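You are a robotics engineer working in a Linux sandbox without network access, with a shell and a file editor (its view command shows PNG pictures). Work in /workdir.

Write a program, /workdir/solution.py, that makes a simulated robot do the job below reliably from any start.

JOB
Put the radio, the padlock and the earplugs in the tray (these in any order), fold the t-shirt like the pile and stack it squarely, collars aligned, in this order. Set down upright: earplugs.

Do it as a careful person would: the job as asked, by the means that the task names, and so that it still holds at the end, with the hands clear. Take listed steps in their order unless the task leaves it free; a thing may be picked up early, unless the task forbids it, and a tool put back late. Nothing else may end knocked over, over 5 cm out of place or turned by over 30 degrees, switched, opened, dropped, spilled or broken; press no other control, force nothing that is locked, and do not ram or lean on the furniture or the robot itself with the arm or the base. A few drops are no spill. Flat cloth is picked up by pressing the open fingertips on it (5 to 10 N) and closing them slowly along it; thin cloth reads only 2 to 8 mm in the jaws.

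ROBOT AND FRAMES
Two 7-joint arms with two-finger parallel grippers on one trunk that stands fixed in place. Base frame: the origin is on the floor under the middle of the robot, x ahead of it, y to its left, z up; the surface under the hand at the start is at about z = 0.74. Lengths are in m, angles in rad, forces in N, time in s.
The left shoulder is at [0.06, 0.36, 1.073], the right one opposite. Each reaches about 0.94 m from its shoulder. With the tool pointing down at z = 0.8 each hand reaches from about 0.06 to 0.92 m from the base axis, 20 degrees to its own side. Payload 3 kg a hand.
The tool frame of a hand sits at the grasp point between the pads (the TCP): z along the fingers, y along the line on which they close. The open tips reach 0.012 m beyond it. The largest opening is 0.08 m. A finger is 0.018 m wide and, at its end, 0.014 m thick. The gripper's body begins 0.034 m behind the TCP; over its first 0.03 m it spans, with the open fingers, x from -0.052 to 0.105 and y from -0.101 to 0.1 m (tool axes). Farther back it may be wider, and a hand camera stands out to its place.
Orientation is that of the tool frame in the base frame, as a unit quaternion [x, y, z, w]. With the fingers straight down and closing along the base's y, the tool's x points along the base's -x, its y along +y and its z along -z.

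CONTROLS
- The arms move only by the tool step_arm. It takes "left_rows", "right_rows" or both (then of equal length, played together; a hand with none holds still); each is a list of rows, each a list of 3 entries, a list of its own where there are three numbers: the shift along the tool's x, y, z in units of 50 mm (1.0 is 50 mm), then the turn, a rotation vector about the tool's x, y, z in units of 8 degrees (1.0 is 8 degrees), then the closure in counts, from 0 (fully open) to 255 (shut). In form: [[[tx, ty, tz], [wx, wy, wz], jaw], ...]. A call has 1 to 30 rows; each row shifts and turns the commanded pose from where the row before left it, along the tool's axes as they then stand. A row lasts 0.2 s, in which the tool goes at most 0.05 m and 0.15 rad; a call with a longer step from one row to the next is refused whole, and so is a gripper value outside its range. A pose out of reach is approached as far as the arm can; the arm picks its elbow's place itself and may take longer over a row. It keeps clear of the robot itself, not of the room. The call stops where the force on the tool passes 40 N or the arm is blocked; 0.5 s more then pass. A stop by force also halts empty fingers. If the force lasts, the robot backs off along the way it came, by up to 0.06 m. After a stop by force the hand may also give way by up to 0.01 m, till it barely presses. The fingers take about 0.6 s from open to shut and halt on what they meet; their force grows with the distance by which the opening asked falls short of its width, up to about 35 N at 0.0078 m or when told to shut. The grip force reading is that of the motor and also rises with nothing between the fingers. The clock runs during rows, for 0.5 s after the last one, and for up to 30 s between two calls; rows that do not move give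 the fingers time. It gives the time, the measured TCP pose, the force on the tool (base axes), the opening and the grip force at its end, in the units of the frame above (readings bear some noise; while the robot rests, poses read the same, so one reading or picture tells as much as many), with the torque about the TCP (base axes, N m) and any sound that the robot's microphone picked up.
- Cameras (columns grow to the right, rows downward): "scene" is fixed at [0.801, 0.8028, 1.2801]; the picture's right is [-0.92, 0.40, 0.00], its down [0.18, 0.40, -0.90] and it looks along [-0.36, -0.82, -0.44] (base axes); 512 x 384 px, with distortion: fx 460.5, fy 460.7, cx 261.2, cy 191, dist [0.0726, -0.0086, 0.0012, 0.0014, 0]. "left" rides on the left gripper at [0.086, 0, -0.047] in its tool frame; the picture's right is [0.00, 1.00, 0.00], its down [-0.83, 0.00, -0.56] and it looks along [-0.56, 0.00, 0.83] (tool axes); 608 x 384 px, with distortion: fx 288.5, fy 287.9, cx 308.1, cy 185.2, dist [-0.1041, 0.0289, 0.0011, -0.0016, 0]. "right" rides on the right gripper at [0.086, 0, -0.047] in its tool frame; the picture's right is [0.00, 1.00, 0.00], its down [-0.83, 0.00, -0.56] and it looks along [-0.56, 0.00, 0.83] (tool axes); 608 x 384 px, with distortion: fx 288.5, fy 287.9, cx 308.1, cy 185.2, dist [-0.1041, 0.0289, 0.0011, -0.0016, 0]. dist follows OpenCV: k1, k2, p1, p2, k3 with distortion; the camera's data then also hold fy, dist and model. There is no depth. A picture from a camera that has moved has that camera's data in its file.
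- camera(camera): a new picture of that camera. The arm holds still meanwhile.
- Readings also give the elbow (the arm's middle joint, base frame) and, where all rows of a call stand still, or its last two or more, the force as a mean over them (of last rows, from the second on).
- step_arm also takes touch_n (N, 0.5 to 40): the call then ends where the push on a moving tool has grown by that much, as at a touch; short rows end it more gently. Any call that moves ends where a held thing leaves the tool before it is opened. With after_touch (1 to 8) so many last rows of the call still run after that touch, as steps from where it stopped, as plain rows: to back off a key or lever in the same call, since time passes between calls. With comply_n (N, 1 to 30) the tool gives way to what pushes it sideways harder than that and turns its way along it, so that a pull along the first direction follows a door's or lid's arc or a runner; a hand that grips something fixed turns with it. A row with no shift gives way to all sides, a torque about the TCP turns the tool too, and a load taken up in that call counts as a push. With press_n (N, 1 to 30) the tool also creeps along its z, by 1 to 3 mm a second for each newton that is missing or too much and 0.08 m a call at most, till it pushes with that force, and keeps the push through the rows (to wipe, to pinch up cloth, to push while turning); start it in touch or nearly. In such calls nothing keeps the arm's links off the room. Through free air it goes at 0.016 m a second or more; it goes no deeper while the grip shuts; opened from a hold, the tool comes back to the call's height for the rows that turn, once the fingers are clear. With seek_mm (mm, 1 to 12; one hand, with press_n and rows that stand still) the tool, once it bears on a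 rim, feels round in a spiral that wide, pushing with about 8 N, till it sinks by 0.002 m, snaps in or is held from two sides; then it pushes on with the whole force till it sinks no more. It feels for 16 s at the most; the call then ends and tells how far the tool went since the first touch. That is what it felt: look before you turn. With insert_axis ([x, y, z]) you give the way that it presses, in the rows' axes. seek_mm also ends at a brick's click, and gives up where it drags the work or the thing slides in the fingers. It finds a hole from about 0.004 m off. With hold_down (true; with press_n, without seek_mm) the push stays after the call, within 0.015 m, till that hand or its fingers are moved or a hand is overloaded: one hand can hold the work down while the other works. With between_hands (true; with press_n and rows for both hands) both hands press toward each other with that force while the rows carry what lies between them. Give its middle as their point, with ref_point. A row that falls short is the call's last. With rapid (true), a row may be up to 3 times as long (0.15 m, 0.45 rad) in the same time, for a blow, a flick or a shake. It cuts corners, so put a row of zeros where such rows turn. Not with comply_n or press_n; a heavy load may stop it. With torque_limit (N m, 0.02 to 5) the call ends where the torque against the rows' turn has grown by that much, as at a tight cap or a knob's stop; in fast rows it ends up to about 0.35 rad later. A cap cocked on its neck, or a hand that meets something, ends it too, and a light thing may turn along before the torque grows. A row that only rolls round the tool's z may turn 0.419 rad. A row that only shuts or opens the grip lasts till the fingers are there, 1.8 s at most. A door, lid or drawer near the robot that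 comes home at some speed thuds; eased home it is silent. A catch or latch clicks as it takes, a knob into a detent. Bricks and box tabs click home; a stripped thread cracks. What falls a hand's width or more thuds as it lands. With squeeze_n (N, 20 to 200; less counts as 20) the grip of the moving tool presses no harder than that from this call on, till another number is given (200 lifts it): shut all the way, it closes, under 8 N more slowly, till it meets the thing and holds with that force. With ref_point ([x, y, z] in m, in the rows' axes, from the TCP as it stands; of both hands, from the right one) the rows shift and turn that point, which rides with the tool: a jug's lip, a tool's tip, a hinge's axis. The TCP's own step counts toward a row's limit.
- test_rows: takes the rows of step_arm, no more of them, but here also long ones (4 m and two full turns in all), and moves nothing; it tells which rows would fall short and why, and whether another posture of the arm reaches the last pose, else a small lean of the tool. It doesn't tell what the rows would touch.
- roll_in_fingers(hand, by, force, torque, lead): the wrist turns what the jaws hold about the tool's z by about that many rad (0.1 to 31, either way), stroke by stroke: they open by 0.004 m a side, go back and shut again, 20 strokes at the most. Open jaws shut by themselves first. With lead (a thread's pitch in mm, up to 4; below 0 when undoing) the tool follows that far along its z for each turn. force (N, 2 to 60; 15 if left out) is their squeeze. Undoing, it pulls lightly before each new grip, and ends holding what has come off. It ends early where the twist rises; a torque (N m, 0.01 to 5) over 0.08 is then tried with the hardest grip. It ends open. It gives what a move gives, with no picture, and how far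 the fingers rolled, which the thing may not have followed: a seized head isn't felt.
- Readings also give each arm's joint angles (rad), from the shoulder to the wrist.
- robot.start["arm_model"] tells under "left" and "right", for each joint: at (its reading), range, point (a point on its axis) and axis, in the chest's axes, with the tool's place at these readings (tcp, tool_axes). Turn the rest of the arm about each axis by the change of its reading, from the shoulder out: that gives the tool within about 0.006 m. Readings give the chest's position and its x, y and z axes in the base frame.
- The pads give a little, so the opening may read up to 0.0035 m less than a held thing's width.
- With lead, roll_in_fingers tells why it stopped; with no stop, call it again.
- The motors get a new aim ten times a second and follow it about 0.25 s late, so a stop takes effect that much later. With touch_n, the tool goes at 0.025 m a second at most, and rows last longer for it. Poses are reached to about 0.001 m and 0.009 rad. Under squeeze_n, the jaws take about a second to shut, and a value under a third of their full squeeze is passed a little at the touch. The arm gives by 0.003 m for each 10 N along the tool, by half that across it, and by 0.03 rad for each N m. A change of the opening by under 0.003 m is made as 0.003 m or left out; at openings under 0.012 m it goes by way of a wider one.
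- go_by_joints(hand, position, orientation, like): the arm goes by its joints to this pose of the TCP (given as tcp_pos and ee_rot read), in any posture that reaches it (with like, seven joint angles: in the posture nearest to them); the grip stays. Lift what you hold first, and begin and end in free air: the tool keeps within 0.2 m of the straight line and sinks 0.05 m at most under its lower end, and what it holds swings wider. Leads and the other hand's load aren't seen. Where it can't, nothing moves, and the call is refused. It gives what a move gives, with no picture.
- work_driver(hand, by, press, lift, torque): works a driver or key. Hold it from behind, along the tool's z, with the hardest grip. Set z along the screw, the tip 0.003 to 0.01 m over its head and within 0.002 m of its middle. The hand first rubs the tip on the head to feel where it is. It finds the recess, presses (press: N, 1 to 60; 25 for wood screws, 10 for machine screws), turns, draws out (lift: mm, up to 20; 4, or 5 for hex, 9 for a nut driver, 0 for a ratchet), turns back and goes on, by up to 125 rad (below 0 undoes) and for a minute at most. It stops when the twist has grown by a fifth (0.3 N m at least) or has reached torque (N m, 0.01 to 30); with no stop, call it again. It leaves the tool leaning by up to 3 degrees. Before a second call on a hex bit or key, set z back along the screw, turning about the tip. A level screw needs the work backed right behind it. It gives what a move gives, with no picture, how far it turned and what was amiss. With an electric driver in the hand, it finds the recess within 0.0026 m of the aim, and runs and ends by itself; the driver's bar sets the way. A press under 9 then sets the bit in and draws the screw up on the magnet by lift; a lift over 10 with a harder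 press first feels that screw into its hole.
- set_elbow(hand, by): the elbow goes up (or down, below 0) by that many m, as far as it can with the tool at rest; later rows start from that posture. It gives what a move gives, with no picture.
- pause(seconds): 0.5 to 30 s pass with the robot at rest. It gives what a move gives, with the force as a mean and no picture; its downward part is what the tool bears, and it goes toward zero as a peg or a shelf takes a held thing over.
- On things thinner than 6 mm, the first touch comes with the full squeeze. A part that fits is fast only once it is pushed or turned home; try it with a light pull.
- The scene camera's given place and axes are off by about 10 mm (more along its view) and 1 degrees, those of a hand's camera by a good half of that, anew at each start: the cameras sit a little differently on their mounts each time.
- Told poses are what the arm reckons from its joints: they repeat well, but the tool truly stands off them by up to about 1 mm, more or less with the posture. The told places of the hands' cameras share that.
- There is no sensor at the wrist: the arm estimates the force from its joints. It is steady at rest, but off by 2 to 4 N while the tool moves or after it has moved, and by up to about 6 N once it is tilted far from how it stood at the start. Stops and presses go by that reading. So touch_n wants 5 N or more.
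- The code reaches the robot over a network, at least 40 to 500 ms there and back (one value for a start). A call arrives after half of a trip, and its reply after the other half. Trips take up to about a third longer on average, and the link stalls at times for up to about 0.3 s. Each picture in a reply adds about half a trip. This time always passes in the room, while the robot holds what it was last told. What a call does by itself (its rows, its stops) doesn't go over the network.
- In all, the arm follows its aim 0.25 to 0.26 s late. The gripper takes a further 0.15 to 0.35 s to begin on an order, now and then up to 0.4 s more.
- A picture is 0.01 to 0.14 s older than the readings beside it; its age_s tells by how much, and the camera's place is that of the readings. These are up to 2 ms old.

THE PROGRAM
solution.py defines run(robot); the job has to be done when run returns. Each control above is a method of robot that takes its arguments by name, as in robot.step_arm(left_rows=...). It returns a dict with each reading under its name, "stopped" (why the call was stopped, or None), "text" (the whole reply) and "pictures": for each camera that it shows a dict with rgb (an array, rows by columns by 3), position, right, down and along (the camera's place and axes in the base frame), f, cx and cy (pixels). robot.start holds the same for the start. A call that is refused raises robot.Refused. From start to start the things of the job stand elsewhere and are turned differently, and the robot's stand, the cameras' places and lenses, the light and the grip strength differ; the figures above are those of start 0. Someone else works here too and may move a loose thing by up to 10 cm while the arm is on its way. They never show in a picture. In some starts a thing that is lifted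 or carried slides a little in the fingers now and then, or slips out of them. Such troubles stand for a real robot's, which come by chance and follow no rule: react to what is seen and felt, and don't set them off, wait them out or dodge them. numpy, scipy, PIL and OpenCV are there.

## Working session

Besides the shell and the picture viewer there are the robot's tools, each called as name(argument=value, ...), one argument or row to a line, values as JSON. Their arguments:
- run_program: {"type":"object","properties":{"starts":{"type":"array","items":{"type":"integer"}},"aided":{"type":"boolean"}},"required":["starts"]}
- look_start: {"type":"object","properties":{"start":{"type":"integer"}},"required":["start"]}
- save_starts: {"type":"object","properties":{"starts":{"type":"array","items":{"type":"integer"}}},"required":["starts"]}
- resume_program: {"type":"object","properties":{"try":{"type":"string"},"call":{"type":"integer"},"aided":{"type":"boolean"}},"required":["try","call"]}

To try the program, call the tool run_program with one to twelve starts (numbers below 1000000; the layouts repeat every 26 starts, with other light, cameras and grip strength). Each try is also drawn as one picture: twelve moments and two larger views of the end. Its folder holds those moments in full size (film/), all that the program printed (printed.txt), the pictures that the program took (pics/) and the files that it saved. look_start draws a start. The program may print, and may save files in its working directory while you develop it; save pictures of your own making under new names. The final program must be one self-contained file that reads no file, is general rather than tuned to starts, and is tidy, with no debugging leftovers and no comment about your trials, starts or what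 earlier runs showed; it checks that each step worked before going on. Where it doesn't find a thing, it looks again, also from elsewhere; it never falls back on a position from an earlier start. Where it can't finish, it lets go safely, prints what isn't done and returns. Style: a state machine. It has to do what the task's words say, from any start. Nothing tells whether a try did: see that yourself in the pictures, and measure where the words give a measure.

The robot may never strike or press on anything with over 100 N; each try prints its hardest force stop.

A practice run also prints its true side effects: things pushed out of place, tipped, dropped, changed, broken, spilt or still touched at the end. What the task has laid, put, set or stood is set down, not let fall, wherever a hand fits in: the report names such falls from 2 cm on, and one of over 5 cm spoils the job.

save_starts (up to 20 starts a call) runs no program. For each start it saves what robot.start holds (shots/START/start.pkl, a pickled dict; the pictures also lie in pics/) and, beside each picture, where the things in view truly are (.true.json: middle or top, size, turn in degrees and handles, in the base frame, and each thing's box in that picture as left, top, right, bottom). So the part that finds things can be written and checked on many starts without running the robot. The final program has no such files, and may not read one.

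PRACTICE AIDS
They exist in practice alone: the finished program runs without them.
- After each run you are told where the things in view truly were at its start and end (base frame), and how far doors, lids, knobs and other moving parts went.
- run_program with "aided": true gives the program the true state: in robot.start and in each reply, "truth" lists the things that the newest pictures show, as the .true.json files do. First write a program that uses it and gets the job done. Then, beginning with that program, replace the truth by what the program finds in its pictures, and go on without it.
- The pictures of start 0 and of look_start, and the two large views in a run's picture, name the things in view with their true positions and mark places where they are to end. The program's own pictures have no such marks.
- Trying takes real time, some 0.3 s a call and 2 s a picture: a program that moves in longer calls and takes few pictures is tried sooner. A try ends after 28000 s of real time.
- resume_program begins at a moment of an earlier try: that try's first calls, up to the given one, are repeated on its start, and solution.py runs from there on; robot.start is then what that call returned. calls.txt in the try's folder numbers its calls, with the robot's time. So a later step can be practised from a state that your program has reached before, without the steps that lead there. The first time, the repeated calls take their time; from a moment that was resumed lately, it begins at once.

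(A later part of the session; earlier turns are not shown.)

```bash
cd /workdir; cat src/d_scene.py src/e_items.py src/f_shirt.py
```

```text
# ---------------------------------------------------------------- the table and the solid things on it

class Table:
    """The table's near edge, its bare top and the walls that bound it."""

    def __init__(self, views, shoulders):
        self.grid = grid = Grid((-0.1, -1.1), (1.5, 1.3), 0.005)
        green, seen = np.zeros((2,) + grid.shape, bool)
        for view in views:
            top = view.top(grid)
            steep = np.linalg.norm(grid.xy - view.position[:2], axis=-1) < 2.6 * (view.position[2] - TABLE_Z)
            green |= opened(top.table, 2) & steep
            seen |= top.seen & steep
        parts = blobs(closed(green, 3), 4000)
        if not parts:
            raise Trouble("no table in view")
        outline = grid.outline(parts[0])
        border = outline[grid.read(shrunk(seen, 4), outline) > 0.5]
        angle = max(np.radians(np.arange(0, 90, 0.25)),
                    key=lambda a: sum(self.side(outline, border, a + k * QUARTER)[2] for k in range(4)))
        sides = [self.side(outline, border, angle + k * QUARTER) for k in range(4)]
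        self.inward, self.edge, _ = max(sides, key=lambda s: s[1])
        self.left = left_of(self.inward)
        self.walls = [(normal, offset) for normal, offset, length in sides
                      if length * grid.step > 0.1 and min(s[:2] @ normal for s in shoulders) > offset + 0.1]
        self.top = grid.fill(cv2.convexHull(outline.astype(np.float32))[:, 0])

    @staticmethod
    def side(outline, border, angle):
        """The inward normal of the table's side at an angle, its offset, and on how many points it rests."""
        normal = heading(angle)
        depths = border @ normal
        depths = depths[depths < (outline @ normal).min() + 0.03]
        if len(depths) == 0:
            return normal, (outline @ normal).min(), 0
        middle = np.median(depths)
        return normal, middle - 0.002, np.exp(-0.5 * ((depths - middle) / 0.004) ** 2).sum()

    @property
    def yaw(self):
        return angle_of(self.inward)

    def place(self, deep, across):
        """The point so deep in from the near edge and so far to the left."""
        return (self.edge + deep) * self.inward + across * self.left

    def deep(self, xy):
        return np.asarray(xy)[..., :2] @ self.inward - self.edge

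    def across(self, xy):
        return np.asarray(xy)[..., :2] @ self.left

    def covers(self, grid):
        return self.grid.read(shrunk(self.top, 1), grid.xy) > 0.5


class Solid:
    """A box on the table: its middle, the angle of its long axis, its half sizes and its height."""

    def __init__(self, centre, angle, half, height):
        self.centre, self.angle, self.half, self.height = np.array(centre, float), angle, np.array(half), height

    @property
    def along(self):
        return heading(self.angle)

    @property
    def corners(self):
        return rectangle(self.centre, self.angle, self.half)

    def local(self, xy):
        return (np.asarray(xy) - self.centre) @ np.array([self.along, left_of(self.along)]).T

    def point(self, ahead, left):
        return self.centre + ahead * self.along + left * left_of(self.along)

    def shifted(self, shift):
        return Solid(self.centre + shift, self.angle, self.half, self.height)

    def distance(self, xy):
        """Signed distance from the outline, positive outside."""
        beyond = np.abs(self.local(xy)) - self.half
        return np.linalg.norm(np.maximum(beyond, 0), axis=-1) + np.minimum(beyond.max(-1), 0)

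    def fitted(self, grid, evidence, free=False):
        """This box shifted and turned, and resized if free, to cover the most positive evidence."""
        near = (np.abs(self.distance(grid.xy)) < 0.025) & (evidence != 0)
        points, weights = grid.xy[near], evidence[near]

        def box(x):
            grow = 0.01 * x[3:] if free else 0
            return Solid(self.centre + 0.01 * x[:2], self.angle + 0.01 * x[2] / self.half.max(),
                         self.half + grow, self.height)

        def loss(x):
            trial = box(x)
            return -weights @ np.prod(1 + np.tanh((trial.half - np.abs(trial.local(points))) / 0.003), -1)

        size = 5 if free else 3
        simplex = np.r_[np.zeros((1, size)), 0.4 * np.eye(size)]
        return box(minimize(loss, simplex[0], method="Nelder-Mead",
                            options={"initial_simplex": simplex, "xatol": 0.02, "fatol": 1e9}).x)


def footprint(views, grid, heights, colour, background=None, within=True):
    """Evidence for where a thing of one colour stands: 1 inside, -1 outside, 0 where nothing shows."""
    inside, outside = np.zeros((2,) + grid.shape)
    for view in views:
        tops = [view.top(grid, h, within) for h in heights]
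        masks = [colour(t) for t in tops]
        inside += np.all(masks, 0)
        outside += np.any([(t.seen if background is None else background(t)) & ~m for t, m in zip(tops, masks)], 0)
    return np.sign(inside - 1.5 * outside)


def box_around(grid, mask, height):
    centre, sides, degrees = cv2.minAreaRect(grid.xy[mask].astype(np.float32))
    angle = math.radians(degrees) + (QUARTER if sides[1] > sides[0] else 0)
    return Solid(centre, angle, np.sort(sides)[::-1] / 2, height)


class Kind:
    """What is known of a thing beforehand: its body's half sizes, its height, its colour and what juts from it."""

    def __init__(self, name, half, height, colour, tail=0.0, grasp=0.016):
        self.name, self.half, self.height, self.colour = name, np.array(half), height, colour
        self.tail, self.grasp = tail, grasp

    def find(self, views, table, near=None, radius=0.16, floor=0.0):
        """The thing's body as a box that points toward its tail, or None."""
        grid = (Grid((0.1, -1.0), (1.25, 1.1), 0.003) if near is None else Grid.around(near, radius, 0.0015))
        heights = (floor + 0.2 * self.height, floor + 0.85 * self.height)
        evidence = footprint(views, grid, heights, self.colour, within=table.covers(grid))
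        area = 4 * self.half.prod()
        boxes = []
        for part in blobs(opened(evidence > 0, 0.008 / grid.step), 0.4 * area / grid.step ** 2):
            box = box_around(grid, part, self.height)
            boxes.append((np.abs(np.log(box.half / self.half)).sum() + 1 - grid.area(part) / (4 * box.half.prod()), box))
        if not boxes or min(b[0] for b in boxes) > 0.8:
            return None
        box = min(boxes, key=lambda b: b[0])[1]
        if not self.tail:
            return Solid(box.centre, 0.0, self.half, self.height)
        tops = [v.top(grid, floor + 0.5 * self.height, table.covers(grid)) for v in views]
        metal = sum(t.grey & ~grown(self.colour(t), 0.004 / grid.step) for t in tops)
        options = []
        for quarter in range(0, 4, 1 if self.half[0] < 1.5 * self.half[1] else 2):
            body = Solid(box.centre, box.angle + quarter * QUARTER, self.half, self.height)
            zone = Solid(body.point(self.half[0] + 0.021, 0), body.angle, (0.013, self.half[1]), 0)
            options.append((metal[grid.fill(zone.corners)].sum(), body))
        return max(options, key=lambda o: o[0])[1].fitted(grid, evidence)

    def whole(self, body):
        """The box round the body and its tail."""
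        return Solid(body.point(self.tail / 2, 0), body.angle, self.half + (self.tail / 2, 0), self.height)


ITEMS = (Kind("radio", (0.049, 0.025), 0.03, radio_mask, tail=0.04),
         Kind("padlock", (0.024, 0.019), 0.02, padlock_mask, tail=0.033),
         Kind("earplugs", (0.022, 0.022), 0.045, earplugs_mask, grasp=0.028))
TRAY_HEIGHT, TRAY_FLOOR, TRAY_WALL = 0.04, 0.004, 0.004


def tray_footprint(views, grid):
    return footprint(views, grid, (0.01, TRAY_HEIGHT - 0.002), tray_mask,
                     lambda t: opened(closed(t.table, 1), 0.02 / grid.step))


def tray_stands(view, tray):
    """Whether a picture agrees with where the tray is thought to be."""
    grid = Grid.around(tray.centre, 0.26, 0.002)
    evidence, distance = tray_footprint([view], grid), tray.distance(grid.xy)
    return grid.area(opened((evidence * np.sign(distance) > 0) & (np.abs(distance) > 0.008), 1)) < 2e-4


def find_tray(views, known=None):
    """The tray's outer box; where it is known already, its size is kept."""
    grid = Grid((0.1, -1.0), (1.25, 1.1), 0.003) if known is None else Grid.around(known.centre, 0.26, 0.002)
    evidence = tray_footprint(views, grid)
    parts = blobs(opened(evidence > 0, 0.004 / grid.step), 0.008 / grid.step ** 2)
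    if not parts:
        return None
    box = box_around(grid, parts[0], TRAY_HEIGHT)
    if known is None:
        return box.fitted(grid, evidence, free=True)
    turned = known.angle + wrap(box.angle - known.angle, QUARTER)
    trials = [guess.fitted(grid, evidence) for guess in (known, Solid(box.centre, turned, known.half, TRAY_HEIGHT))]
    return max(trials, key=lambda t: evidence[t.distance(grid.xy) < 0].sum())


def box_gap(first, second):
    """How far apart two boxes are; below zero where they overlap."""
    return min(a.distance(np.linspace(b.corners, np.roll(b.corners, 1, 0), 9)).min()
               for a, b in ((first, second), (second, first)))


def lettering(top, cloth):
    """The print on a piece of cloth as a point at its emblem, turned from the words toward that; None without one."""
    inner = shrunk(cloth, 0.005 / top.grid.step)
    if not (inner & top.blue).any():
        return None
    emblem = inner & top.seen & (top.blueness < -0.1) & (top.redness > 0.2)
    words = inner & top.seen & (top.light > np.median(top.light[inner & top.blue]) + 0.45) & (top.blueness > 0.12)
    words &= ~grown(emblem, 0.008 / top.grid.step)
    if top.grid.area(emblem) < 1.5e-4:
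        return None
    centre = top.grid.xy[emblem].mean(0)
    words = top.grid.xy[words & (np.linalg.norm(top.grid.xy - centre, axis=-1) < 0.095)]
    if len(words) * top.grid.step ** 2 < 1.5e-4:
        return Solid(centre, None, (0, 0), top.height)
    upward = angle_of(centre - words.mean(0))
    across_lines = angle_of(np.linalg.eigh(np.cov(words.T))[1][:, 0])
    return Solid(centre, upward + np.clip(0.7 * wrap(across_lines - upward, math.pi), -0.15, 0.15), (0, 0), top.height)


def cloth_mask(top):
    return filled(closed(top.blue, 0.003 / top.grid.step))


PILE_HEIGHT, STACK_HEIGHT = 0.042, 0.062


def find_pile(views, known=None, height=PILE_HEIGHT):
    """The pile of folded shirts as a box that points toward their collars."""
    grid = Grid((0.1, -1.0), (1.25, 1.1), 0.003) if known is None else Grid.around(known.centre, 0.28, 0.002)
    evidence = footprint(views, grid, (height - 0.013, height), cloth_mask, lambda t: t.table)
    parts = blobs(opened(evidence > 0, 0.03 / grid.step), 0.03 / grid.step ** 2)
    boxes = [box_around(grid, part, height) for part in parts]
    squareness = [grid.area(part) / (4 * box.half.prod()) for part, box in zip(parts, boxes)]
    if not parts or max(squareness) < 0.88:
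        return None
    merits = squareness if known is None else [-np.linalg.norm(box.centre - known.centre) for box in boxes]
    box = boxes[int(np.argmax(merits))].fitted(grid, evidence, free=True)
    close = Grid.around(box.centre, 0.2, 0.002)
    face = close.fill(box.corners)
    marks = [lettering(top, face) for top in (v.top(close, height) for v in views) if top.seen[face].mean() > 0.8]
    ways = [mark.along for mark in marks if mark and mark.angle is not None]
    if not ways:
        return None
    quarters = round(wrap(angle_of(np.mean(ways, 0)) - box.angle) / QUARTER)
    return Solid(box.centre, wrap(box.angle + quarters * QUARTER), np.roll(box.half, quarters), height)


def find_heap(views, table, pile):
    """A box round the crumpled shirt."""
    grid = Grid((0.1, -1.0), (1.25, 1.1), 0.004)
    evidence = footprint(views, grid, (0.015,), cloth_mask, lambda t: t.table, table.covers(grid))
    parts = blobs(opened((evidence > 0) & (pile.distance(grid.xy) > 0.02), 2), 0.012 / grid.step ** 2)
    return box_around(grid, parts[0], 0.09) if parts else None


# ---------------------------------------------------------------- planning how a thing goes into the tray

class Transfer:
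    """One thing's way from where it lies to where it is set down."""

    ENTRY, HOVER = 0.18, 0.12

    def __init__(self, kind, box, hand, grasp):
        self.kind, self.box, self.hand, self.grasp = kind, box, hand, grasp
        self.twist, self.goal, self.floor = 0.0, None, 0.0

    @property
    def opening(self):
        return min(0.08, 2 * self.kind.half[1] + 0.022)

    def holding(self, box):
        """The hand's pose that holds the thing level in this grasp when the thing is at that box."""
        return pose(box.point(*self.box.local(self.grasp[:2])), self.grasp[2] - TABLE_Z,
                    self.grasp[3] + box.angle - self.box.angle, self.grasp[4])

    def fingers(self, p, opening):
        """The room that the fingers take near their tips."""
        return Solid(p[:2], p[3], (0.011 + 0.03 * abs(p[4]), opening / 2 + 0.02), 0.0)

    def above(self, height, walls):
        """A pose above the grasp, the farther off a near wall the higher it is."""
        off = sum(normal * np.clip(0.2 + offset - self.grasp[:2] @ normal, 0, height - 0.08) for normal, offset in walls)
        return raised(np.r_[self.grasp[:2] + off, self.grasp[2:]], height)

    def descent(self):
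        return [raised(self.grasp, self.kind.height + 0.04), raised(self.grasp, self.kind.height + 0.022)]

    def carry(self, solids):
        """The lift and the way to above the goal, no higher than what is in between demands."""
        end = self.holding(self.goal)
        line = np.linspace(self.grasp[:2], end[:2], 40)
        over = [s.height for s in solids if s.distance(line).min() < 0.03 + self.kind.half[0] + self.kind.tail]
        height = self.grasp[2] - TABLE_Z + max(over + [0.01]) + 0.011
        return [raised(self.grasp, height), raised(end, height)]

    def landing(self):
        return self.holding(self.goal) + (0, 0, self.floor, 0, 0, 0)


def grasps(body, hand, kind, box, solids):
    """Ways for a hand to take a thing, most convenient first, each with the arm's state when it holds."""
    arm, options = body.arms[hand], []
    bearing = angle_of(box.centre - arm.shoulder[:2])
    long = kind.half[0] > 0.04
    for yaw in arm.yaws(box.centre, box.angle, math.pi if kind.tail else math.pi / 4):
        facing = Solid(box.centre, box.angle if kind.tail else yaw, box.half, box.height)
        for pitch, roll, shift in itertools.product((0.0, -0.2, 0.13, -0.4), (0.0, -0.17, 0.17) if long else (0.0,),
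                                                    (0.0, -0.022) if long else (0.0,)):
            way = Transfer(kind, facing, hand, pose(box.point(shift, 0), kind.grasp + 0.025 * abs(roll), yaw, pitch, roll))
            if arm.fits(way.grasp[:3], way.grasp, ()):
                crowding = min([box_gap(way.fingers(way.grasp, way.opening), s) for s in solids] + [0.01])
                cost = 0.15 * abs(yaw - bearing) + 4 * abs(pitch) + 12 * abs(roll) + 40 * abs(shift) - 100 * crowding
                options.append((cost, way))
    hard = [s for s in solids if s.height < 0.06]
    away = sum(normal @ left_of(heading(bearing)) for normal, offset in body.walls
               if arm.shoulder[:2] @ normal - offset < 0.4)
    for _, way in sorted(options, key=lambda o: o[0])[:40]:
        entry, path = way.above(way.ENTRY, body.walls), [way.above(way.HOVER, body.walls), *way.descent(), way.grasp]
        for way.twist in (0.6 * np.sign(away), np.sign(away)) if abs(away) > 0.3 else (0.0,):
            joints = body.posture(hand, entry, way.twist, solids)
            room, state = (-1, None) if joints is None else body.foresee(hand, path, (entry, joints), False, hard)
            if room > 0.008:
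                yield way, state


def tray_slots(body, way, tray, contents, table):
    """Places in the tray with room for the thing and the fingers; the handiest corner is kept for last."""
    kind, arm, slots = way.kind, body.arms[way.hand], []
    inner = Solid(tray.centre, tray.angle, tray.half - TRAY_WALL - 0.003, 0)
    places = np.array([tray.point(*o) for o in itertools.product(np.arange(-0.07, 0.071, 0.005), repeat=2)])
    handiest = max(rectangle(tray.centre, tray.angle, inner.half - 0.035), key=lambda c: c @ (table.left - table.inward))
    for quarter in range(-3, 4):
        angle = way.box.angle + wrap(tray.angle - way.box.angle, QUARTER) + quarter * QUARTER
        box = Solid((0, 0), angle, kind.half, kind.height)
        hold = way.holding(box)
        if not np.isclose(arm.yaws(tray.centre, hold[3]), hold[3]).any():
            continue
        shapes = kind.whole(box), way.fingers(hold, 2 * kind.half[1] + 0.012)
        rim = np.concatenate([np.linspace(s.corners, np.roll(s.corners, 1, 0), 5).reshape(-1, 2) for s in shapes])
        points = places[:, None] + rim
        room = np.min([-inner.distance(points)] + [s.distance(points) for s in contents], (0, 2))
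        middles = places + shapes[0].centre
        packing = np.linalg.norm(middles - handiest, axis=1) + np.abs(tray.local(middles)).max(1)
        kept = np.linalg.norm(points[:, :len(rim) // 2] - handiest, axis=-1).min(1)
        packing -= 5 * np.maximum(0.04 - kept, 0) if kind.tail else 0
        score = 25 * np.minimum(room, 0.011 if kind.tail else 0.016) + packing - 0.006 * abs(quarter)
        allowed = (room > 0.003) & arm.fits(np.c_[places, np.zeros(len(places))] + hold[:3], hold, body.walls)
        for _ in range(3):
            if allowed.any():
                best = np.argmax(np.where(allowed, score, -1))
                slots.append((score[best], Solid(places[best], angle, kind.half, kind.height)))
                allowed &= (places - places[best]) @ table.left > 0.008
    return [box for _, box in sorted(slots, key=lambda s: -s[0])]


def handover_spots(way, table, solids, shoulders):
    """Free places on the table, those that both hands reach best first."""
    places = np.array([table.place(deep, table.across(way.box.centre) + across)
                       for deep in np.arange(0.07, 0.3, 0.02) for across in np.arange(-0.6, 0.6, 0.02)])
    places = places[np.min([s.distance(places) for s in solids], 0) > 0.075]
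    reach = np.linalg.norm(places - shoulders[OTHER[way.hand]][:2], axis=1)
    cost = 3 * np.maximum(reach - 0.68, 0) + np.linalg.norm(places - way.box.centre, axis=1)
    return [Solid(places[i], way.box.angle, way.kind.half, way.kind.height) for i in np.argsort(cost)[:12] if reach[i] < 0.75]


def workable(body, way, state, goals, floor, solids):
    """Give the transfer the first of these goals that the arm can serve; tell whether there was one."""
    way.floor = floor
    for way.goal in goals[:12]:
        path = way.carry(solids) + [way.landing(), raised(way.landing(), way.HOVER)]
        if body.foresee(way.hand, path, state, False, [s for s in solids if s.height < 0.06])[0] > 0.008:
            return True
    return False


# ---------------------------------------------------------------- the t-shirt

OVERHANG = 0.06


class Shirt:
    """The t-shirt as it shows from above: its outline, its tips and its straight edges."""

    LENGTH, HALF = 0.48, 0.176

    def __init__(self, views, table, centre, solids, height=0.004):
        self.grid = grid = Grid.around(centre, 0.5, 0.002)
        for view, solid in itertools.product(views, solids):
            view.hide([at(c, h) for c in rectangle(solid.centre, solid.angle, solid.half + 0.008)
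                       for h in (0.0, solid.height)])
        self.tops = [view.top(grid, height, table.covers(grid)) for view in views]
        self.seen = np.any([top.seen for top in self.tops], 0)
        bare = np.any([top.seen & ~self.fabric(top) for top in self.tops], 0)
        parts = blobs(opened(closed(self.seen & ~bare, 1), 1), 0.008 / grid.step ** 2)
        if not parts:
            raise Trouble("the t-shirt is not in view")
        self.mask = filled(parts[0])
        self.outline = grid.outline(self.mask)
        self.centre, self.area = grid.xy[self.mask].mean(0), grid.area(self.mask)

    @staticmethod
    def fabric(top):
        blue = top.seen & (top.blueness - top.redness > 0.13) & (top.blueness > 0.19)
        emblem = top.seen & (top.redness > 0.12) & (top.blueness < 0.0) & grown(opened(blue, 2), 0.02 / top.grid.step)
        return blue | grown(opened(emblem, 1), 1)

    def tips(self, radius=0.022):
        """The sharp corners of the outline, each with the direction from it into the cloth."""
        kernel = disk(radius / self.grid.step).astype(np.float32)
        cover = cv2.filter2D((self.mask | ~self.seen).astype(np.float32), -1, kernel / kernel.sum())
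        cover = self.grid.read(cover, self.outline)
        sharpest = cover == ndimage.minimum_filter1d(cover, int(0.06 / self.grid.step), mode="wrap")
        inner = self.grid.xy[self.mask]
        return [(tip, unit(inner[np.linalg.norm(inner - tip, axis=1) < radius].mean(0) - tip))
                for tip in self.outline[sharpest & (cover < 0.35)]]

    def reach(self, origin, way, offsets):
        """How far the cloth reaches from origin along way, on parallel lines so far to the left."""
        steps = np.arange(-0.3, 0.6, 0.001)
        points = origin + np.asarray(offsets)[:, None, None] * left_of(way) + steps[:, None] * way
        return np.where(self.grid.read(self.mask, points) > 0.5, steps, -0.3).max(1)

    def edge(self, origin, way, first, last):
        """A stretch of the edge that faces way: its distance, its turn and how far it strays from straight."""
        offsets = np.linspace(first, last, 24)
        reach = self.reach(origin, way, offsets)
        slope = np.median((reach[12:] - reach[:12]) / (offsets[12:] - offsets[:12]))
        rest = reach - slope * (offsets - offsets.mean())
        return np.median(rest), -math.atan(slope), np.percentile(np.abs(rest - np.median(rest)), 90)

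    def body(self, inward, length):
        """The box from the edge nearest the robot over so much of both sides; None unless all three are straight."""
        along = inward
        for _ in range(3):
            left, right = (self.outline[np.argmax(self.outline @ (side * left_of(along) - along))] for side in (1, -1))
            along = -left_of(unit(left - right))
        origin, half = (left + right) / 2, np.linalg.norm(left - right) / 2
        for _ in range(3):
            across = left_of(along)
            near = self.edge(origin, -along, -0.8 * half, 0.8 * half)
            left, right = self.edge(origin, across, -length, -0.03), self.edge(origin, -across, 0.03, length)
            origin, half = origin - near[0] * along + (left[0] - right[0]) / 2 * across, (left[0] + right[0]) / 2
            turns = np.array([near[1], left[1], right[1]])
            along = heading(angle_of(along) + np.average(turns, weights=np.square([1.6 * half, length, length])))
        if half < 0.05 or max(near[2], left[2], right[2]) > 0.018 or np.ptp(turns) > 0.5 or along @ inward < 0.6:
            return None
        end = self.reach(origin, along, np.linspace(-0.07, 0.07, 15)).max()
        return Solid(origin + end / 2 * along, angle_of(along), (end / 2, half), 0.0)

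    def printed(self):
        """The print, from a view that shows its words if there is one; None where it does not show."""
        marks = [mark for mark in (lettering(top, self.mask) for top in self.tops) if mark]
        return min(marks, key=lambda mark: mark.angle is None, default=None)

    def neck(self, box):
        """The point midway between the collar's two tips at the far end of a box; None unless both show."""
        offsets = np.arange(-0.12, 0.1201, 0.002)
        reach = ndimage.uniform_filter1d(self.reach(box.centre, box.along, offsets), 3)
        peak = sum(np.minimum(reach - np.roll(reach, shift), 0.012) for shift in (-9, 9))
        pairs = [(min(peak[i], peak[j]) + (reach[i] + reach[j]) / 2 - np.median(reach[i + 12:j - 11]), i, j)
                 for i in range(9, 60) for j in range(i + 46, min(i + 60, len(offsets) - 9))
                 if abs(reach[i] - reach[j]) < 0.025]
        relief, i, j = max(pairs, default=(0, 0, 0))
        return box.point((reach[i] + reach[j]) / 2, (offsets[i] + offsets[j]) / 2) if relief > 0.014 else None

    def midline(self, box):
        """The box moved and turned so that its axis runs midway between the cloth's two sides."""
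        stations = np.linspace(0.03 - box.half[0], box.half[0] - 0.06, 24)
        left, right = (self.reach(box.centre, side * left_of(box.along), -side * stations) for side in (1, -1))
        shown = left + right > 0.14
        if shown.sum() < 8:
            return box
        slope, offset = np.polyfit(stations[shown], (left - right)[shown] / 2, 1)
        return Solid(box.point(0, offset), box.angle + math.atan(slope), box.half, box.height)

    def corner(self, way):
        """The point of the outline that lies farthest along way."""
        return self.outline[np.argmax(self.outline @ way)]

    def packet(self):
        """The box of the t-shirt folded in half, pointing toward its collar; None if it is not such a packet."""
        box, mark = box_around(self.grid, self.mask, 0.03), self.printed()
        if mark is None or mark.angle is None or not 0.08 < box.half[1] < box.half[0] < 0.15 or self.area < 3 * box.half.prod():
            return None
        box = box.fitted(self.grid, np.where(self.mask, 1, -1) * self.seen, free=True)
        quarters = round(wrap(mark.angle - box.angle) / QUARTER)
        return Solid(box.centre, wrap(box.angle + quarters * QUARTER), np.roll(box.half, quarters), box.height)
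```

```bash
cd /workdir; cat src/g_cloth.py src/j_job.py
```

```text
class ClothMoves:
    """The ways in which the hands take, carry and push cloth."""

    def __init__(self, body):
        self.body = body

    def yaw(self, hand, places, closing, near=None):
        """A yaw at which the fingers close along a direction and the camera stays off the table at these places."""
        arm, near = self.body.arms[hand], self.body.pose(hand)[3] if near is None else near

        def cost(yaw):
            dip = max(arm.leaned(pose(xy, 0.016, yaw))[4] for xy in places)
            return abs(yaw - near) + 100 * max(0.0, dip - 0.15)

        return min(arm.yaws(np.mean(places, 0), angle_of(closing) + QUARTER, math.pi), key=cost)

    def pinch(self, grips, opening, press=7, floor=0.0):
        """Press the open fingers on cloth and close them.

        Each hand's grip is the pose where its fingers are to meet and the way to the finger that is to do the
        moving; where that is zero, both move alike.
        """
        body = self.body
        starts = {h: p + np.r_[out * opening / 2, 0, 0, 0, 0] for h, (p, out) in grips.items()}
        if max(body.arms[h].lean(p) for h, p in starts.items()) > 0.5:
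            raise Trouble("the cloth lies out of reach")
        body.travel({h: [raised(p, floor + 0.13), raised(p, floor + 0.06)] for h, p in starts.items()},
                    speed=0.35, spin=1.6, opening=opening)
        body.move({h: [raised(p, floor + 0.022)] for h, p in starts.items()}, speed=0.15)
        rows = {}
        for hand, (_, out) in grips.items():
            shift = body.axes(hand).T @ np.r_[-out * opening / 8, 0] / 0.05 + (0.004, 0, 0)
            closing = [[shift.tolist(), [0, 0, 0], body.counts(opening * share)] for share in (0.75, 0.5, 0.25, 0.0)]
            rows[hand + "_rows"] = ([[[0, 0, 0], [0, 0, 0], body.jaws[hand]]] * 4 + closing
                                    + [[[-0.004, 0, 0], [0, 0, 0], 255]] * 3)
            body.jaws[hand] = 255
        body.reply = body.robot.step_arm(**rows, press_n=press)
        if not all(map(self.holds, grips)):
            raise Trouble("the fingers took no cloth")

    def holds(self, hand):
        return self.body.jaws[hand] == 255 and self.body.gap(hand) > 0.0012

    def carry(self, paths, **options):
        arrived = self.body.move(paths, **options)
        if not all(map(self.holds, paths)):
            raise Trouble("the cloth left the fingers")
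        if not arrived:
            raise Trouble(f"the cloth did not arrive ({self.body.reply['stopped'] or 'out of reach'})")

    def release(self, hands, opening=0.03):
        body = self.body
        body.play({h: [body.pose(h) + (0, 0, rise, 0, 0, 0) for rise in (0.001, 0.003, 0.004)] for h in hands},
                  {h: [body.counts(opening)] * 3 for h in hands})

    def slide(self, hand, path, height=0.024, press=4, speed=0.125):
        """Press the open fingers on folded cloth at the path's first pose and push it over the table along the rest."""
        body = self.body
        body.travel({hand: [raised(path[0], height + 0.116), raised(path[0], height + 0.046)]},
                    speed=0.35, spin=1.6, opening=0.08)
        body.move({hand: [raised(path[0], height)]}, speed=0.15)
        here = body.pose(hand)
        steps = [here] * 3 + body.sample({hand: [raised(p, here[2] - TABLE_Z) for p in path[1:]]}, 0.2 * speed, 0.14)[hand]
        body.play({hand: steps}, {hand: [0] * len(steps)}, press_n=press)
        body.travel({hand: [raised(body.pose(hand), height + 0.116)]})

    def pusher(self, pile, way, tall=False):
        """The left hand's pose in which its open fingers touch the pile either side of the line through its middle.

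        At a tall stack the hand leans back, so that only the fingertips meet it.
        """
        def entry(offset):
            line = pile.centre + offset * left_of(way) - np.arange(0, 0.25, 0.001)[:, None] * way
            return line[np.argmax(pile.distance(line) > 0)]

        left, right = min(((entry(d), entry(-d)) for d in np.arange(0.02, 0.042, 0.002)),
                          key=lambda ends: abs(np.linalg.norm(ends[0] - ends[1]) - 0.08))
        normal = -left_of(unit(left - right))
        touch, arm = (left + right) / 2 - 0.01 * normal, self.body.arms["left"]
        yaw = min(arm.yaws(touch, angle_of(normal) + tall * math.pi), key=abs, default=None)
        if yaw is None:
            return pose(touch, 0.02, min(arm.yaws(touch, angle_of(normal), math.pi), key=abs), 0.35 * tall)
        poses = [pose(touch, 0.02, yaw, pitch) for pitch in ((-0.55,) if tall else (0.0, -0.08, -0.16))]
        return next((p for p in poses if arm.lean(p - np.r_[0.03 * way, 0, 0, 0, 0]) == 0), poses[-1])

    def can_shove(self, pile, way, clutter):
        """Whether the left hand reaches behind the pile, with its fingers clear of these points."""
        start = self.pusher(pile, way) - np.r_[0.03 * way, 0, 0, 0, 0]
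        fingers = Solid(start[:2], start[3], (0.009, 0.054), 0.0)
        return self.body.arms["left"].lean(start) < 0.03 and fingers.distance(clutter).min(initial=1.0) > 0.012

    def shove(self, pile, shift, tall=False):
        """Push the pile over the table with the left hand; tell where it should stand now."""
        body, way = self.body, unit(shift)
        touch, back = self.pusher(pile, way, tall), np.r_[0.03 * way, 0, 0, 0, 0]
        body.travel({"left": [raised(touch - back, 0.2), raised(touch - back, 0.09)]}, speed=0.35, spin=1.6, opening=0.08)
        body.move({"left": [raised(touch - back, 0.055)]}, speed=0.12)
        if body.move({"left": [touch - back]}, touch_n=8):
            body.move({"left": [touch + np.r_[shift, 0, 0, 0, 0]]}, speed=0.07)
        here = body.pose("left")
        body.travel({"left": [here - back, raised(here - back, 0.17)]})
        return pile.shifted(max(0.0, (here - touch)[:2] @ way) * way)

    @staticmethod
    def arc(start, end, yaw, pitch=0.0, land=0.024, lift=0.8, count=7):
        """The way of an edge that is turned over from start to end."""
        radius = np.linalg.norm(end - start) / 2
        return [pose(start + (end - start) * (1 - math.cos(t)) / 2,
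                     0.016 + lift * radius * math.sin(t) + (land - 0.016) * t / math.pi, yaw, pitch)
                for t in np.linspace(0, math.pi, count)[1:]]


# ---------------------------------------------------------------- the state machine

class Job:
    """Each state does one step, checks it and returns the state that comes next."""

    LIMITS = {"survey": 3, "choose_item": 40, "pick_item": 36, "place_item": 30, "aim_item": 10, "check_item": 36,
              "read_shirt": 70, "take_tip": 10, "take_second": 12, "open_out": 10, "shake_out": 8, "fold_side": 24,
              "pull_back": 6, "line_up": 24, "slide_packet": 9, "push_pile": 6, "return_pile": 6}

    def __init__(self, robot):
        self.body = Body(robot)
        self.shoulders = {h: arm.shoulder for h, arm in self.body.arms.items()}
        self.cloth = ClothMoves(self.body)
        self.table = self.tray = self.pile = self.heap = self.way = None
        self.shirt = self.tow = self.sheet = self.packet = self.home = self.goal = None
        self.folds = 0
        self.items, self.stowed, self.given_up = {}, set(), set()
        self.visits, self.troubles = Counter(), Counter()
        self.stacked = False

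    def run(self, state="survey"):
        while state != "finish":
            state = self.step(state)
        self.finish()

    def step(self, state):
        self.visits[state] += 1
        if self.visits[state] > self.LIMITS.get(state, 4):
            return "finish"
        try:
            return getattr(self, state)()
        except (Trouble, self.body.robot.Refused) as trouble:
            return self.recover(state, trouble)

    def recover(self, state, trouble):
        print(f"{state}: {trouble}")
        self.let_go()
        if state == "survey":
            return "survey"
        if state.endswith("_item") and self.way:
            self.troubles[self.way.kind.name] += 1
            if self.troubles[self.way.kind.name] > 6:
                self.given_up.add(self.way.kind.name)
            return "choose_item" if state == "check_item" else "check_item"
        return "read_shirt"

    def let_go(self):
        """Set down whatever the hands hold, open them and lift them clear."""
        for hand in HANDS:
            if self.body.jaws[hand] == 255 and self.body.gap(hand) > 0.001:
                self.body.move({hand: [raised(self.body.pose(hand), 0.013)]}, touch_n=6, lean=False)
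                self.body.grip({hand: self.body.gap(hand) + 0.02}, rows=3)
        for hand in HANDS:
            here = self.body.pose(hand)
            if here[2] < TABLE_Z + 0.14:
                self.body.move({hand: [raised(here, 0.15)]}, speed=0.12)

    def finish(self):
        self.let_go()
        missing = [f"the {kind.name} not in the tray" for kind in ITEMS if kind.name not in self.stowed]
        missing += [] if self.stacked else ["the t-shirt not folded and stacked"]
        print("Not done: " + ", ".join(missing) if missing else "Done.")

    # ------------------------------------------------------------ looking

    def go(self, hand, goals, twist=0.0):
        """Bring the empty hand through free air to the first of these poses it can get to; tell whether it did."""
        body, solids = self.body, [s for s in (self.tray, self.pile, self.heap) if s is not None]
        here = body.pose(hand)
        for goal in goals:
            joints = body.posture(hand, goal, twist, solids)
            if joints is None:
                continue
            if here[2] < TABLE_Z + 0.16:
                body.travel({hand: [raised(here, 0.17)]})
            if np.linalg.norm(goal - here) < 0.15 and np.abs(joints - body.joints(hand)).max() < 0.3:
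                body.travel({hand: [goal]})
                return True
            for inward in (0.0, 0.1, 0.1):
                here = body.pose(hand)
                if inward and body.walls:
                    normal = min(body.walls, key=lambda w: here[:2] @ w[0] - w[1])[0]
                    body.travel({hand: [here + np.r_[inward * normal, 0, 0, 0, 0]]})
                if body.swing_room(hand, joints, solids) > 0.008:
                    body.swing(hand, goal, joints)
                    return True
        return False

    def park(self, hand, far=False):
        """Draw the hand back to its own side, and farther out if need be."""
        here, home = self.body.pose(hand), self.shoulders[hand][:2]
        spots = [home + (ahead, SIDE[hand] * out) for ahead, out in ((0.3, 0.27), (0.36, 0.04), (0.36, -0.04), (0.3, -0.14))]
        spots = spots if far else spots[1:]
        if np.linalg.norm(here[:2] - spots[0]) > 0.1 or here[2] < TABLE_Z + 0.19:
            self.go(hand, [pose(spot, 0.34, np.clip(here[3], -1.5, 1.5)) for spot in spots])

    def overlook(self, xy, height=0.3, hands=None):
        """A picture from above a place, by a hand that can get there; None if neither can."""
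        for hand in hands or sorted(HANDS, key=lambda h: np.linalg.norm(self.shoulders[h][:2] - xy)):
            bearing = angle_of(xy - self.shoulders[hand][:2])
            yaws = [self.body.pose(hand)[3]] + [bearing - SIDE[hand] * k * 0.8 for k in range(4)]
            goals = [aimed(xy, height, yaw, pitch) for pitch in (-0.35, -0.15, 0.05, 0.25) for yaw in yaws]
            goals = [g for g in goals if self.body.arms[hand].fits(g[:3], g, self.body.walls)]
            if goals:
                self.make_way(hand, xy)
                if self.go(hand, goals):
                    return self.body.look(hand)
        return None

    def make_way(self, hand, *places):
        """Park the other hand if it is near where this one is going."""
        line = np.concatenate([np.linspace(self.body.pose(hand)[:2], xy, 10) for xy in places])
        if np.linalg.norm(line - self.body.pose(OTHER[hand])[:2], axis=1).min() < 0.4:
            self.park(OTHER[hand], far=(SIDE[OTHER[hand]] * line[:, 1]).max() > 0.2)

    def survey(self):
        """Find the table and its walls, calibrate the hand cameras, and find all things of the job."""
        body, start = self.body, self.body.robot.start
        first = self.visits["survey"] == 1
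        views = [body.view(start["pictures"][h], h) for h in HANDS] if first else [body.look(h) for h in HANDS]
        ahead = 0.42 + 0.06 * (self.visits["survey"] - 1)
        vantages = (("left", (ahead, 0.16), 0.58, 0.0, -0.25), ("right", (ahead, -0.25), 0.58, 0.0, -0.25),
                    ("left", (ahead + 0.16, 0.25), 0.4, -1.3, -0.15), ("left", (ahead + 0.08, 0.3), 0.42, 1.2, -0.15),
                    ("left", (ahead, 0.44), 0.42, 0.0, -0.1), ("right", (ahead + 0.12, -0.2), 0.4, 1.3, -0.15),
                    ("right", (ahead + 0.08, -0.2), 0.42, -0.7, -0.15))
        for number, (hand, xy, height, yaw, pitch) in enumerate(vantages):
            if self.go(hand, [pose(np.add(xy, shift), height, yaw, pitch) for shift in ((0, 0), (-0.06, 0.1))]):
                views.append(body.look(hand))
            if number < 2:
                body.walls = Table(views, self.shoulders.values()).walls
        for view in views:
            view.mount(np.zeros(6))
        body.mounts = calibrate(views, Grid((0.2, -0.8), (1.2, 0.9), 0.003))
        for view in views:
            view.mount(body.mounts[view.hand])
        self.table = Table(views, self.shoulders.values())
        body.walls = self.table.walls
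        self.tray, self.pile = find_tray(views), find_pile(views)
        if self.tray is None or self.pile is None:
            raise Trouble("the tray or the pile is not in view")
        self.heap = find_heap(views, self.table, self.pile)
        self.items = {kind.name: kind.find(views, self.table) for kind in ITEMS}
        return "choose_item"

    # ------------------------------------------------------------ things into the tray

    def solids(self, but=None):
        others = [k.whole(self.items[k.name]) for k in ITEMS if k is not but and self.items[k.name] is not None]
        return [s for s in (self.tray, self.pile, self.heap) if s is not None] + others

    def contents(self, but):
        return [k.whole(self.items[k.name]) for k in ITEMS if k is not but and k.name in self.stowed]

    def search(self, kind):
        """Look for a thing from above where it was last seen, then along the whole table."""
        last = self.items[kind.name]
        middle = self.table.across(self.tray.centre)
        places = [] if last is None else [last.centre]
        for xy in places + [self.table.place(0.22, middle + across) for across in (0.05, 0.35, 0.65)]:
            view = self.overlook(xy, 0.36)
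            box = view and kind.find([view], self.table)
            if box is not None:
                return kind.find([view], self.table, box.centre) or box
        return None

    def aim(self, way, state):
        """Choose the transfer's place in the tray."""
        slots = tray_slots(self.body, way, self.tray, self.contents(way.kind), self.table)
        return workable(self.body, way, state, slots, TRAY_FLOOR, self.solids(way.kind))

    def transfers(self, kind):
        """Transfers into the tray, then those to a spot where the other hand can take over."""
        box, solids = self.items[kind.name], self.solids(kind)
        hands = sorted(HANDS, key=lambda h: np.linalg.norm(self.shoulders[h][:2] - self.tray.centre))
        for hand in hands:
            if np.linalg.norm(self.shoulders[hand][:2] - self.tray.centre) < 0.9:
                yield from (way for way, state in grasps(self.body, hand, kind, box, solids) if self.aim(way, state))
        for way, state in grasps(self.body, hands[1], kind, box, solids):
            if workable(self.body, way, state, handover_spots(way, self.table, solids, self.shoulders), 0.0, solids):
                yield way

    def plan(self, kind):
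        """The handiest transfer; after repeated trouble with a thing, a different one."""
        skipped = 3 * max(0, self.troubles[kind.name] - 1)
        return next(itertools.islice(self.transfers(kind), skipped, None), None) or next(self.transfers(kind), None)

    def choose_item(self):
        todo = [kind for kind in ITEMS if kind.name not in self.stowed | self.given_up]
        for kind in todo:
            if self.items[kind.name] is None:
                self.items[kind.name] = self.search(kind)
            self.way = self.items[kind.name] and self.plan(kind)
            if self.way:
                return "pick_item"
        self.given_up.update(kind.name for kind in todo)
        return "read_shirt"

    def pick_item(self):
        body, way = self.body, self.way
        hand, kind = way.hand, way.kind
        self.make_way(hand, way.grasp[:2], way.goal.centre)
        if not self.go(hand, [way.above(way.ENTRY, body.walls)], way.twist):
            raise Trouble(f"no free way to the {kind.name}")
        body.travel({hand: [way.above(way.HOVER, body.walls)]}, opening=way.opening, lean=False)
        box = self.items[kind.name] = kind.find([body.look(hand)], self.table, way.box.centre)
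        if box is None:
            self.items[kind.name] = way.box
            return "check_item"
        box.angle = way.box.angle + (wrap(box.angle - way.box.angle) if kind.tail else 0.0)
        if np.linalg.norm(box.centre - way.box.centre) > 0.012 or abs(box.angle - way.box.angle) > 0.15:
            return "choose_item"
        way.grasp[:4], way.box = way.holding(box)[:4], box
        body.travel({hand: way.descent()}, speed=0.15, lean=False)
        body.move({hand: [way.grasp]}, speed=0.05, touch_n=8, lean=False)
        if body.pose(hand)[2] > way.grasp[2] + 0.006:
            raise Trouble(f"the fingers met something beside the {kind.name}")
        body.grip({hand: 0.0})
        if not self.holds(way):
            raise Trouble(f"the {kind.name} is not in the grip")
        return "place_item"

    def holds(self, way):
        return abs(self.body.gap(way.hand) - 2 * way.kind.half[1]) < 0.008

    def look_past(self, way):
        """A picture by the hand that holds the thing, with the thing itself left out."""
        view, here = self.body.look(way.hand), self.body.pose(way.hand)
        corners = rectangle(way.goal.centre, way.goal.angle, way.kind.half + 0.006)
        view.hide([at(c, here[2] - way.grasp[2] + h) for c in corners for h in (-0.004, way.kind.height + 0.004)])
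        return view

    def place_item(self):
        body, way = self.body, self.way
        hand, kind = way.hand, way.kind
        for goal in way.carry(self.solids(kind)):
            if not (body.move({hand: [goal]}, speed=0.17, lean=False) and self.holds(way)):
                raise Trouble(f"the {kind.name} did not arrive")
        way.grasp, way.box = way.holding(way.goal), way.goal
        if way.floor and not tray_stands(self.look_past(way), self.tray):
            return "aim_item"
        landing = way.landing()
        body.move({hand: [landing - (0, 0, 0.006, 0, 0, 0)]}, speed=0.05, touch_n=6, lean=False)
        if not self.holds(way):
            raise Trouble(f"the {kind.name} left the grip")
        if body.pose(hand)[2] > landing[2] + 0.008:
            return "aim_item"
        body.grip({hand: 2 * kind.half[1] + 0.012}, rows=3)
        self.items[kind.name] = way.goal
        body.travel({hand: [raised(landing, way.HOVER)]}, speed=0.15, lean=False)
        return "check_item"

    def aim_item(self):
        """With the thing in the hand, look at the tray from higher up and choose the place in it anew."""
        body, way = self.body, self.way
        body.move({way.hand: [raised(way.grasp, 0.22)]}, speed=0.15, lean=False)
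        self.tray = find_tray([self.look_past(way)], self.tray) or self.tray
        if not self.aim(way, (body.pose(way.hand), body.joints(way.hand))):
            raise Trouble(f"no place in the tray for the {way.kind.name}")
        return "place_item"

    def check_item(self):
        """See where the thing last handled is now."""
        kind, hand = self.way.kind, self.way.hand
        view = self.body.look(hand)
        box = kind.find([view], self.table, self.body.pose(hand)[:2], floor=TRAY_FLOOR) or self.search(kind)
        if box is None or self.items[kind.name] is not self.way.goal or self.way.goal.distance(box.centre) > -0.005:
            self.items[kind.name] = box
        if box is None:
            self.given_up.add(kind.name)
        elif self.tray.distance(self.items[kind.name].corners).max() < 0.0:
            self.stowed.add(kind.name)
        return "choose_item"
```

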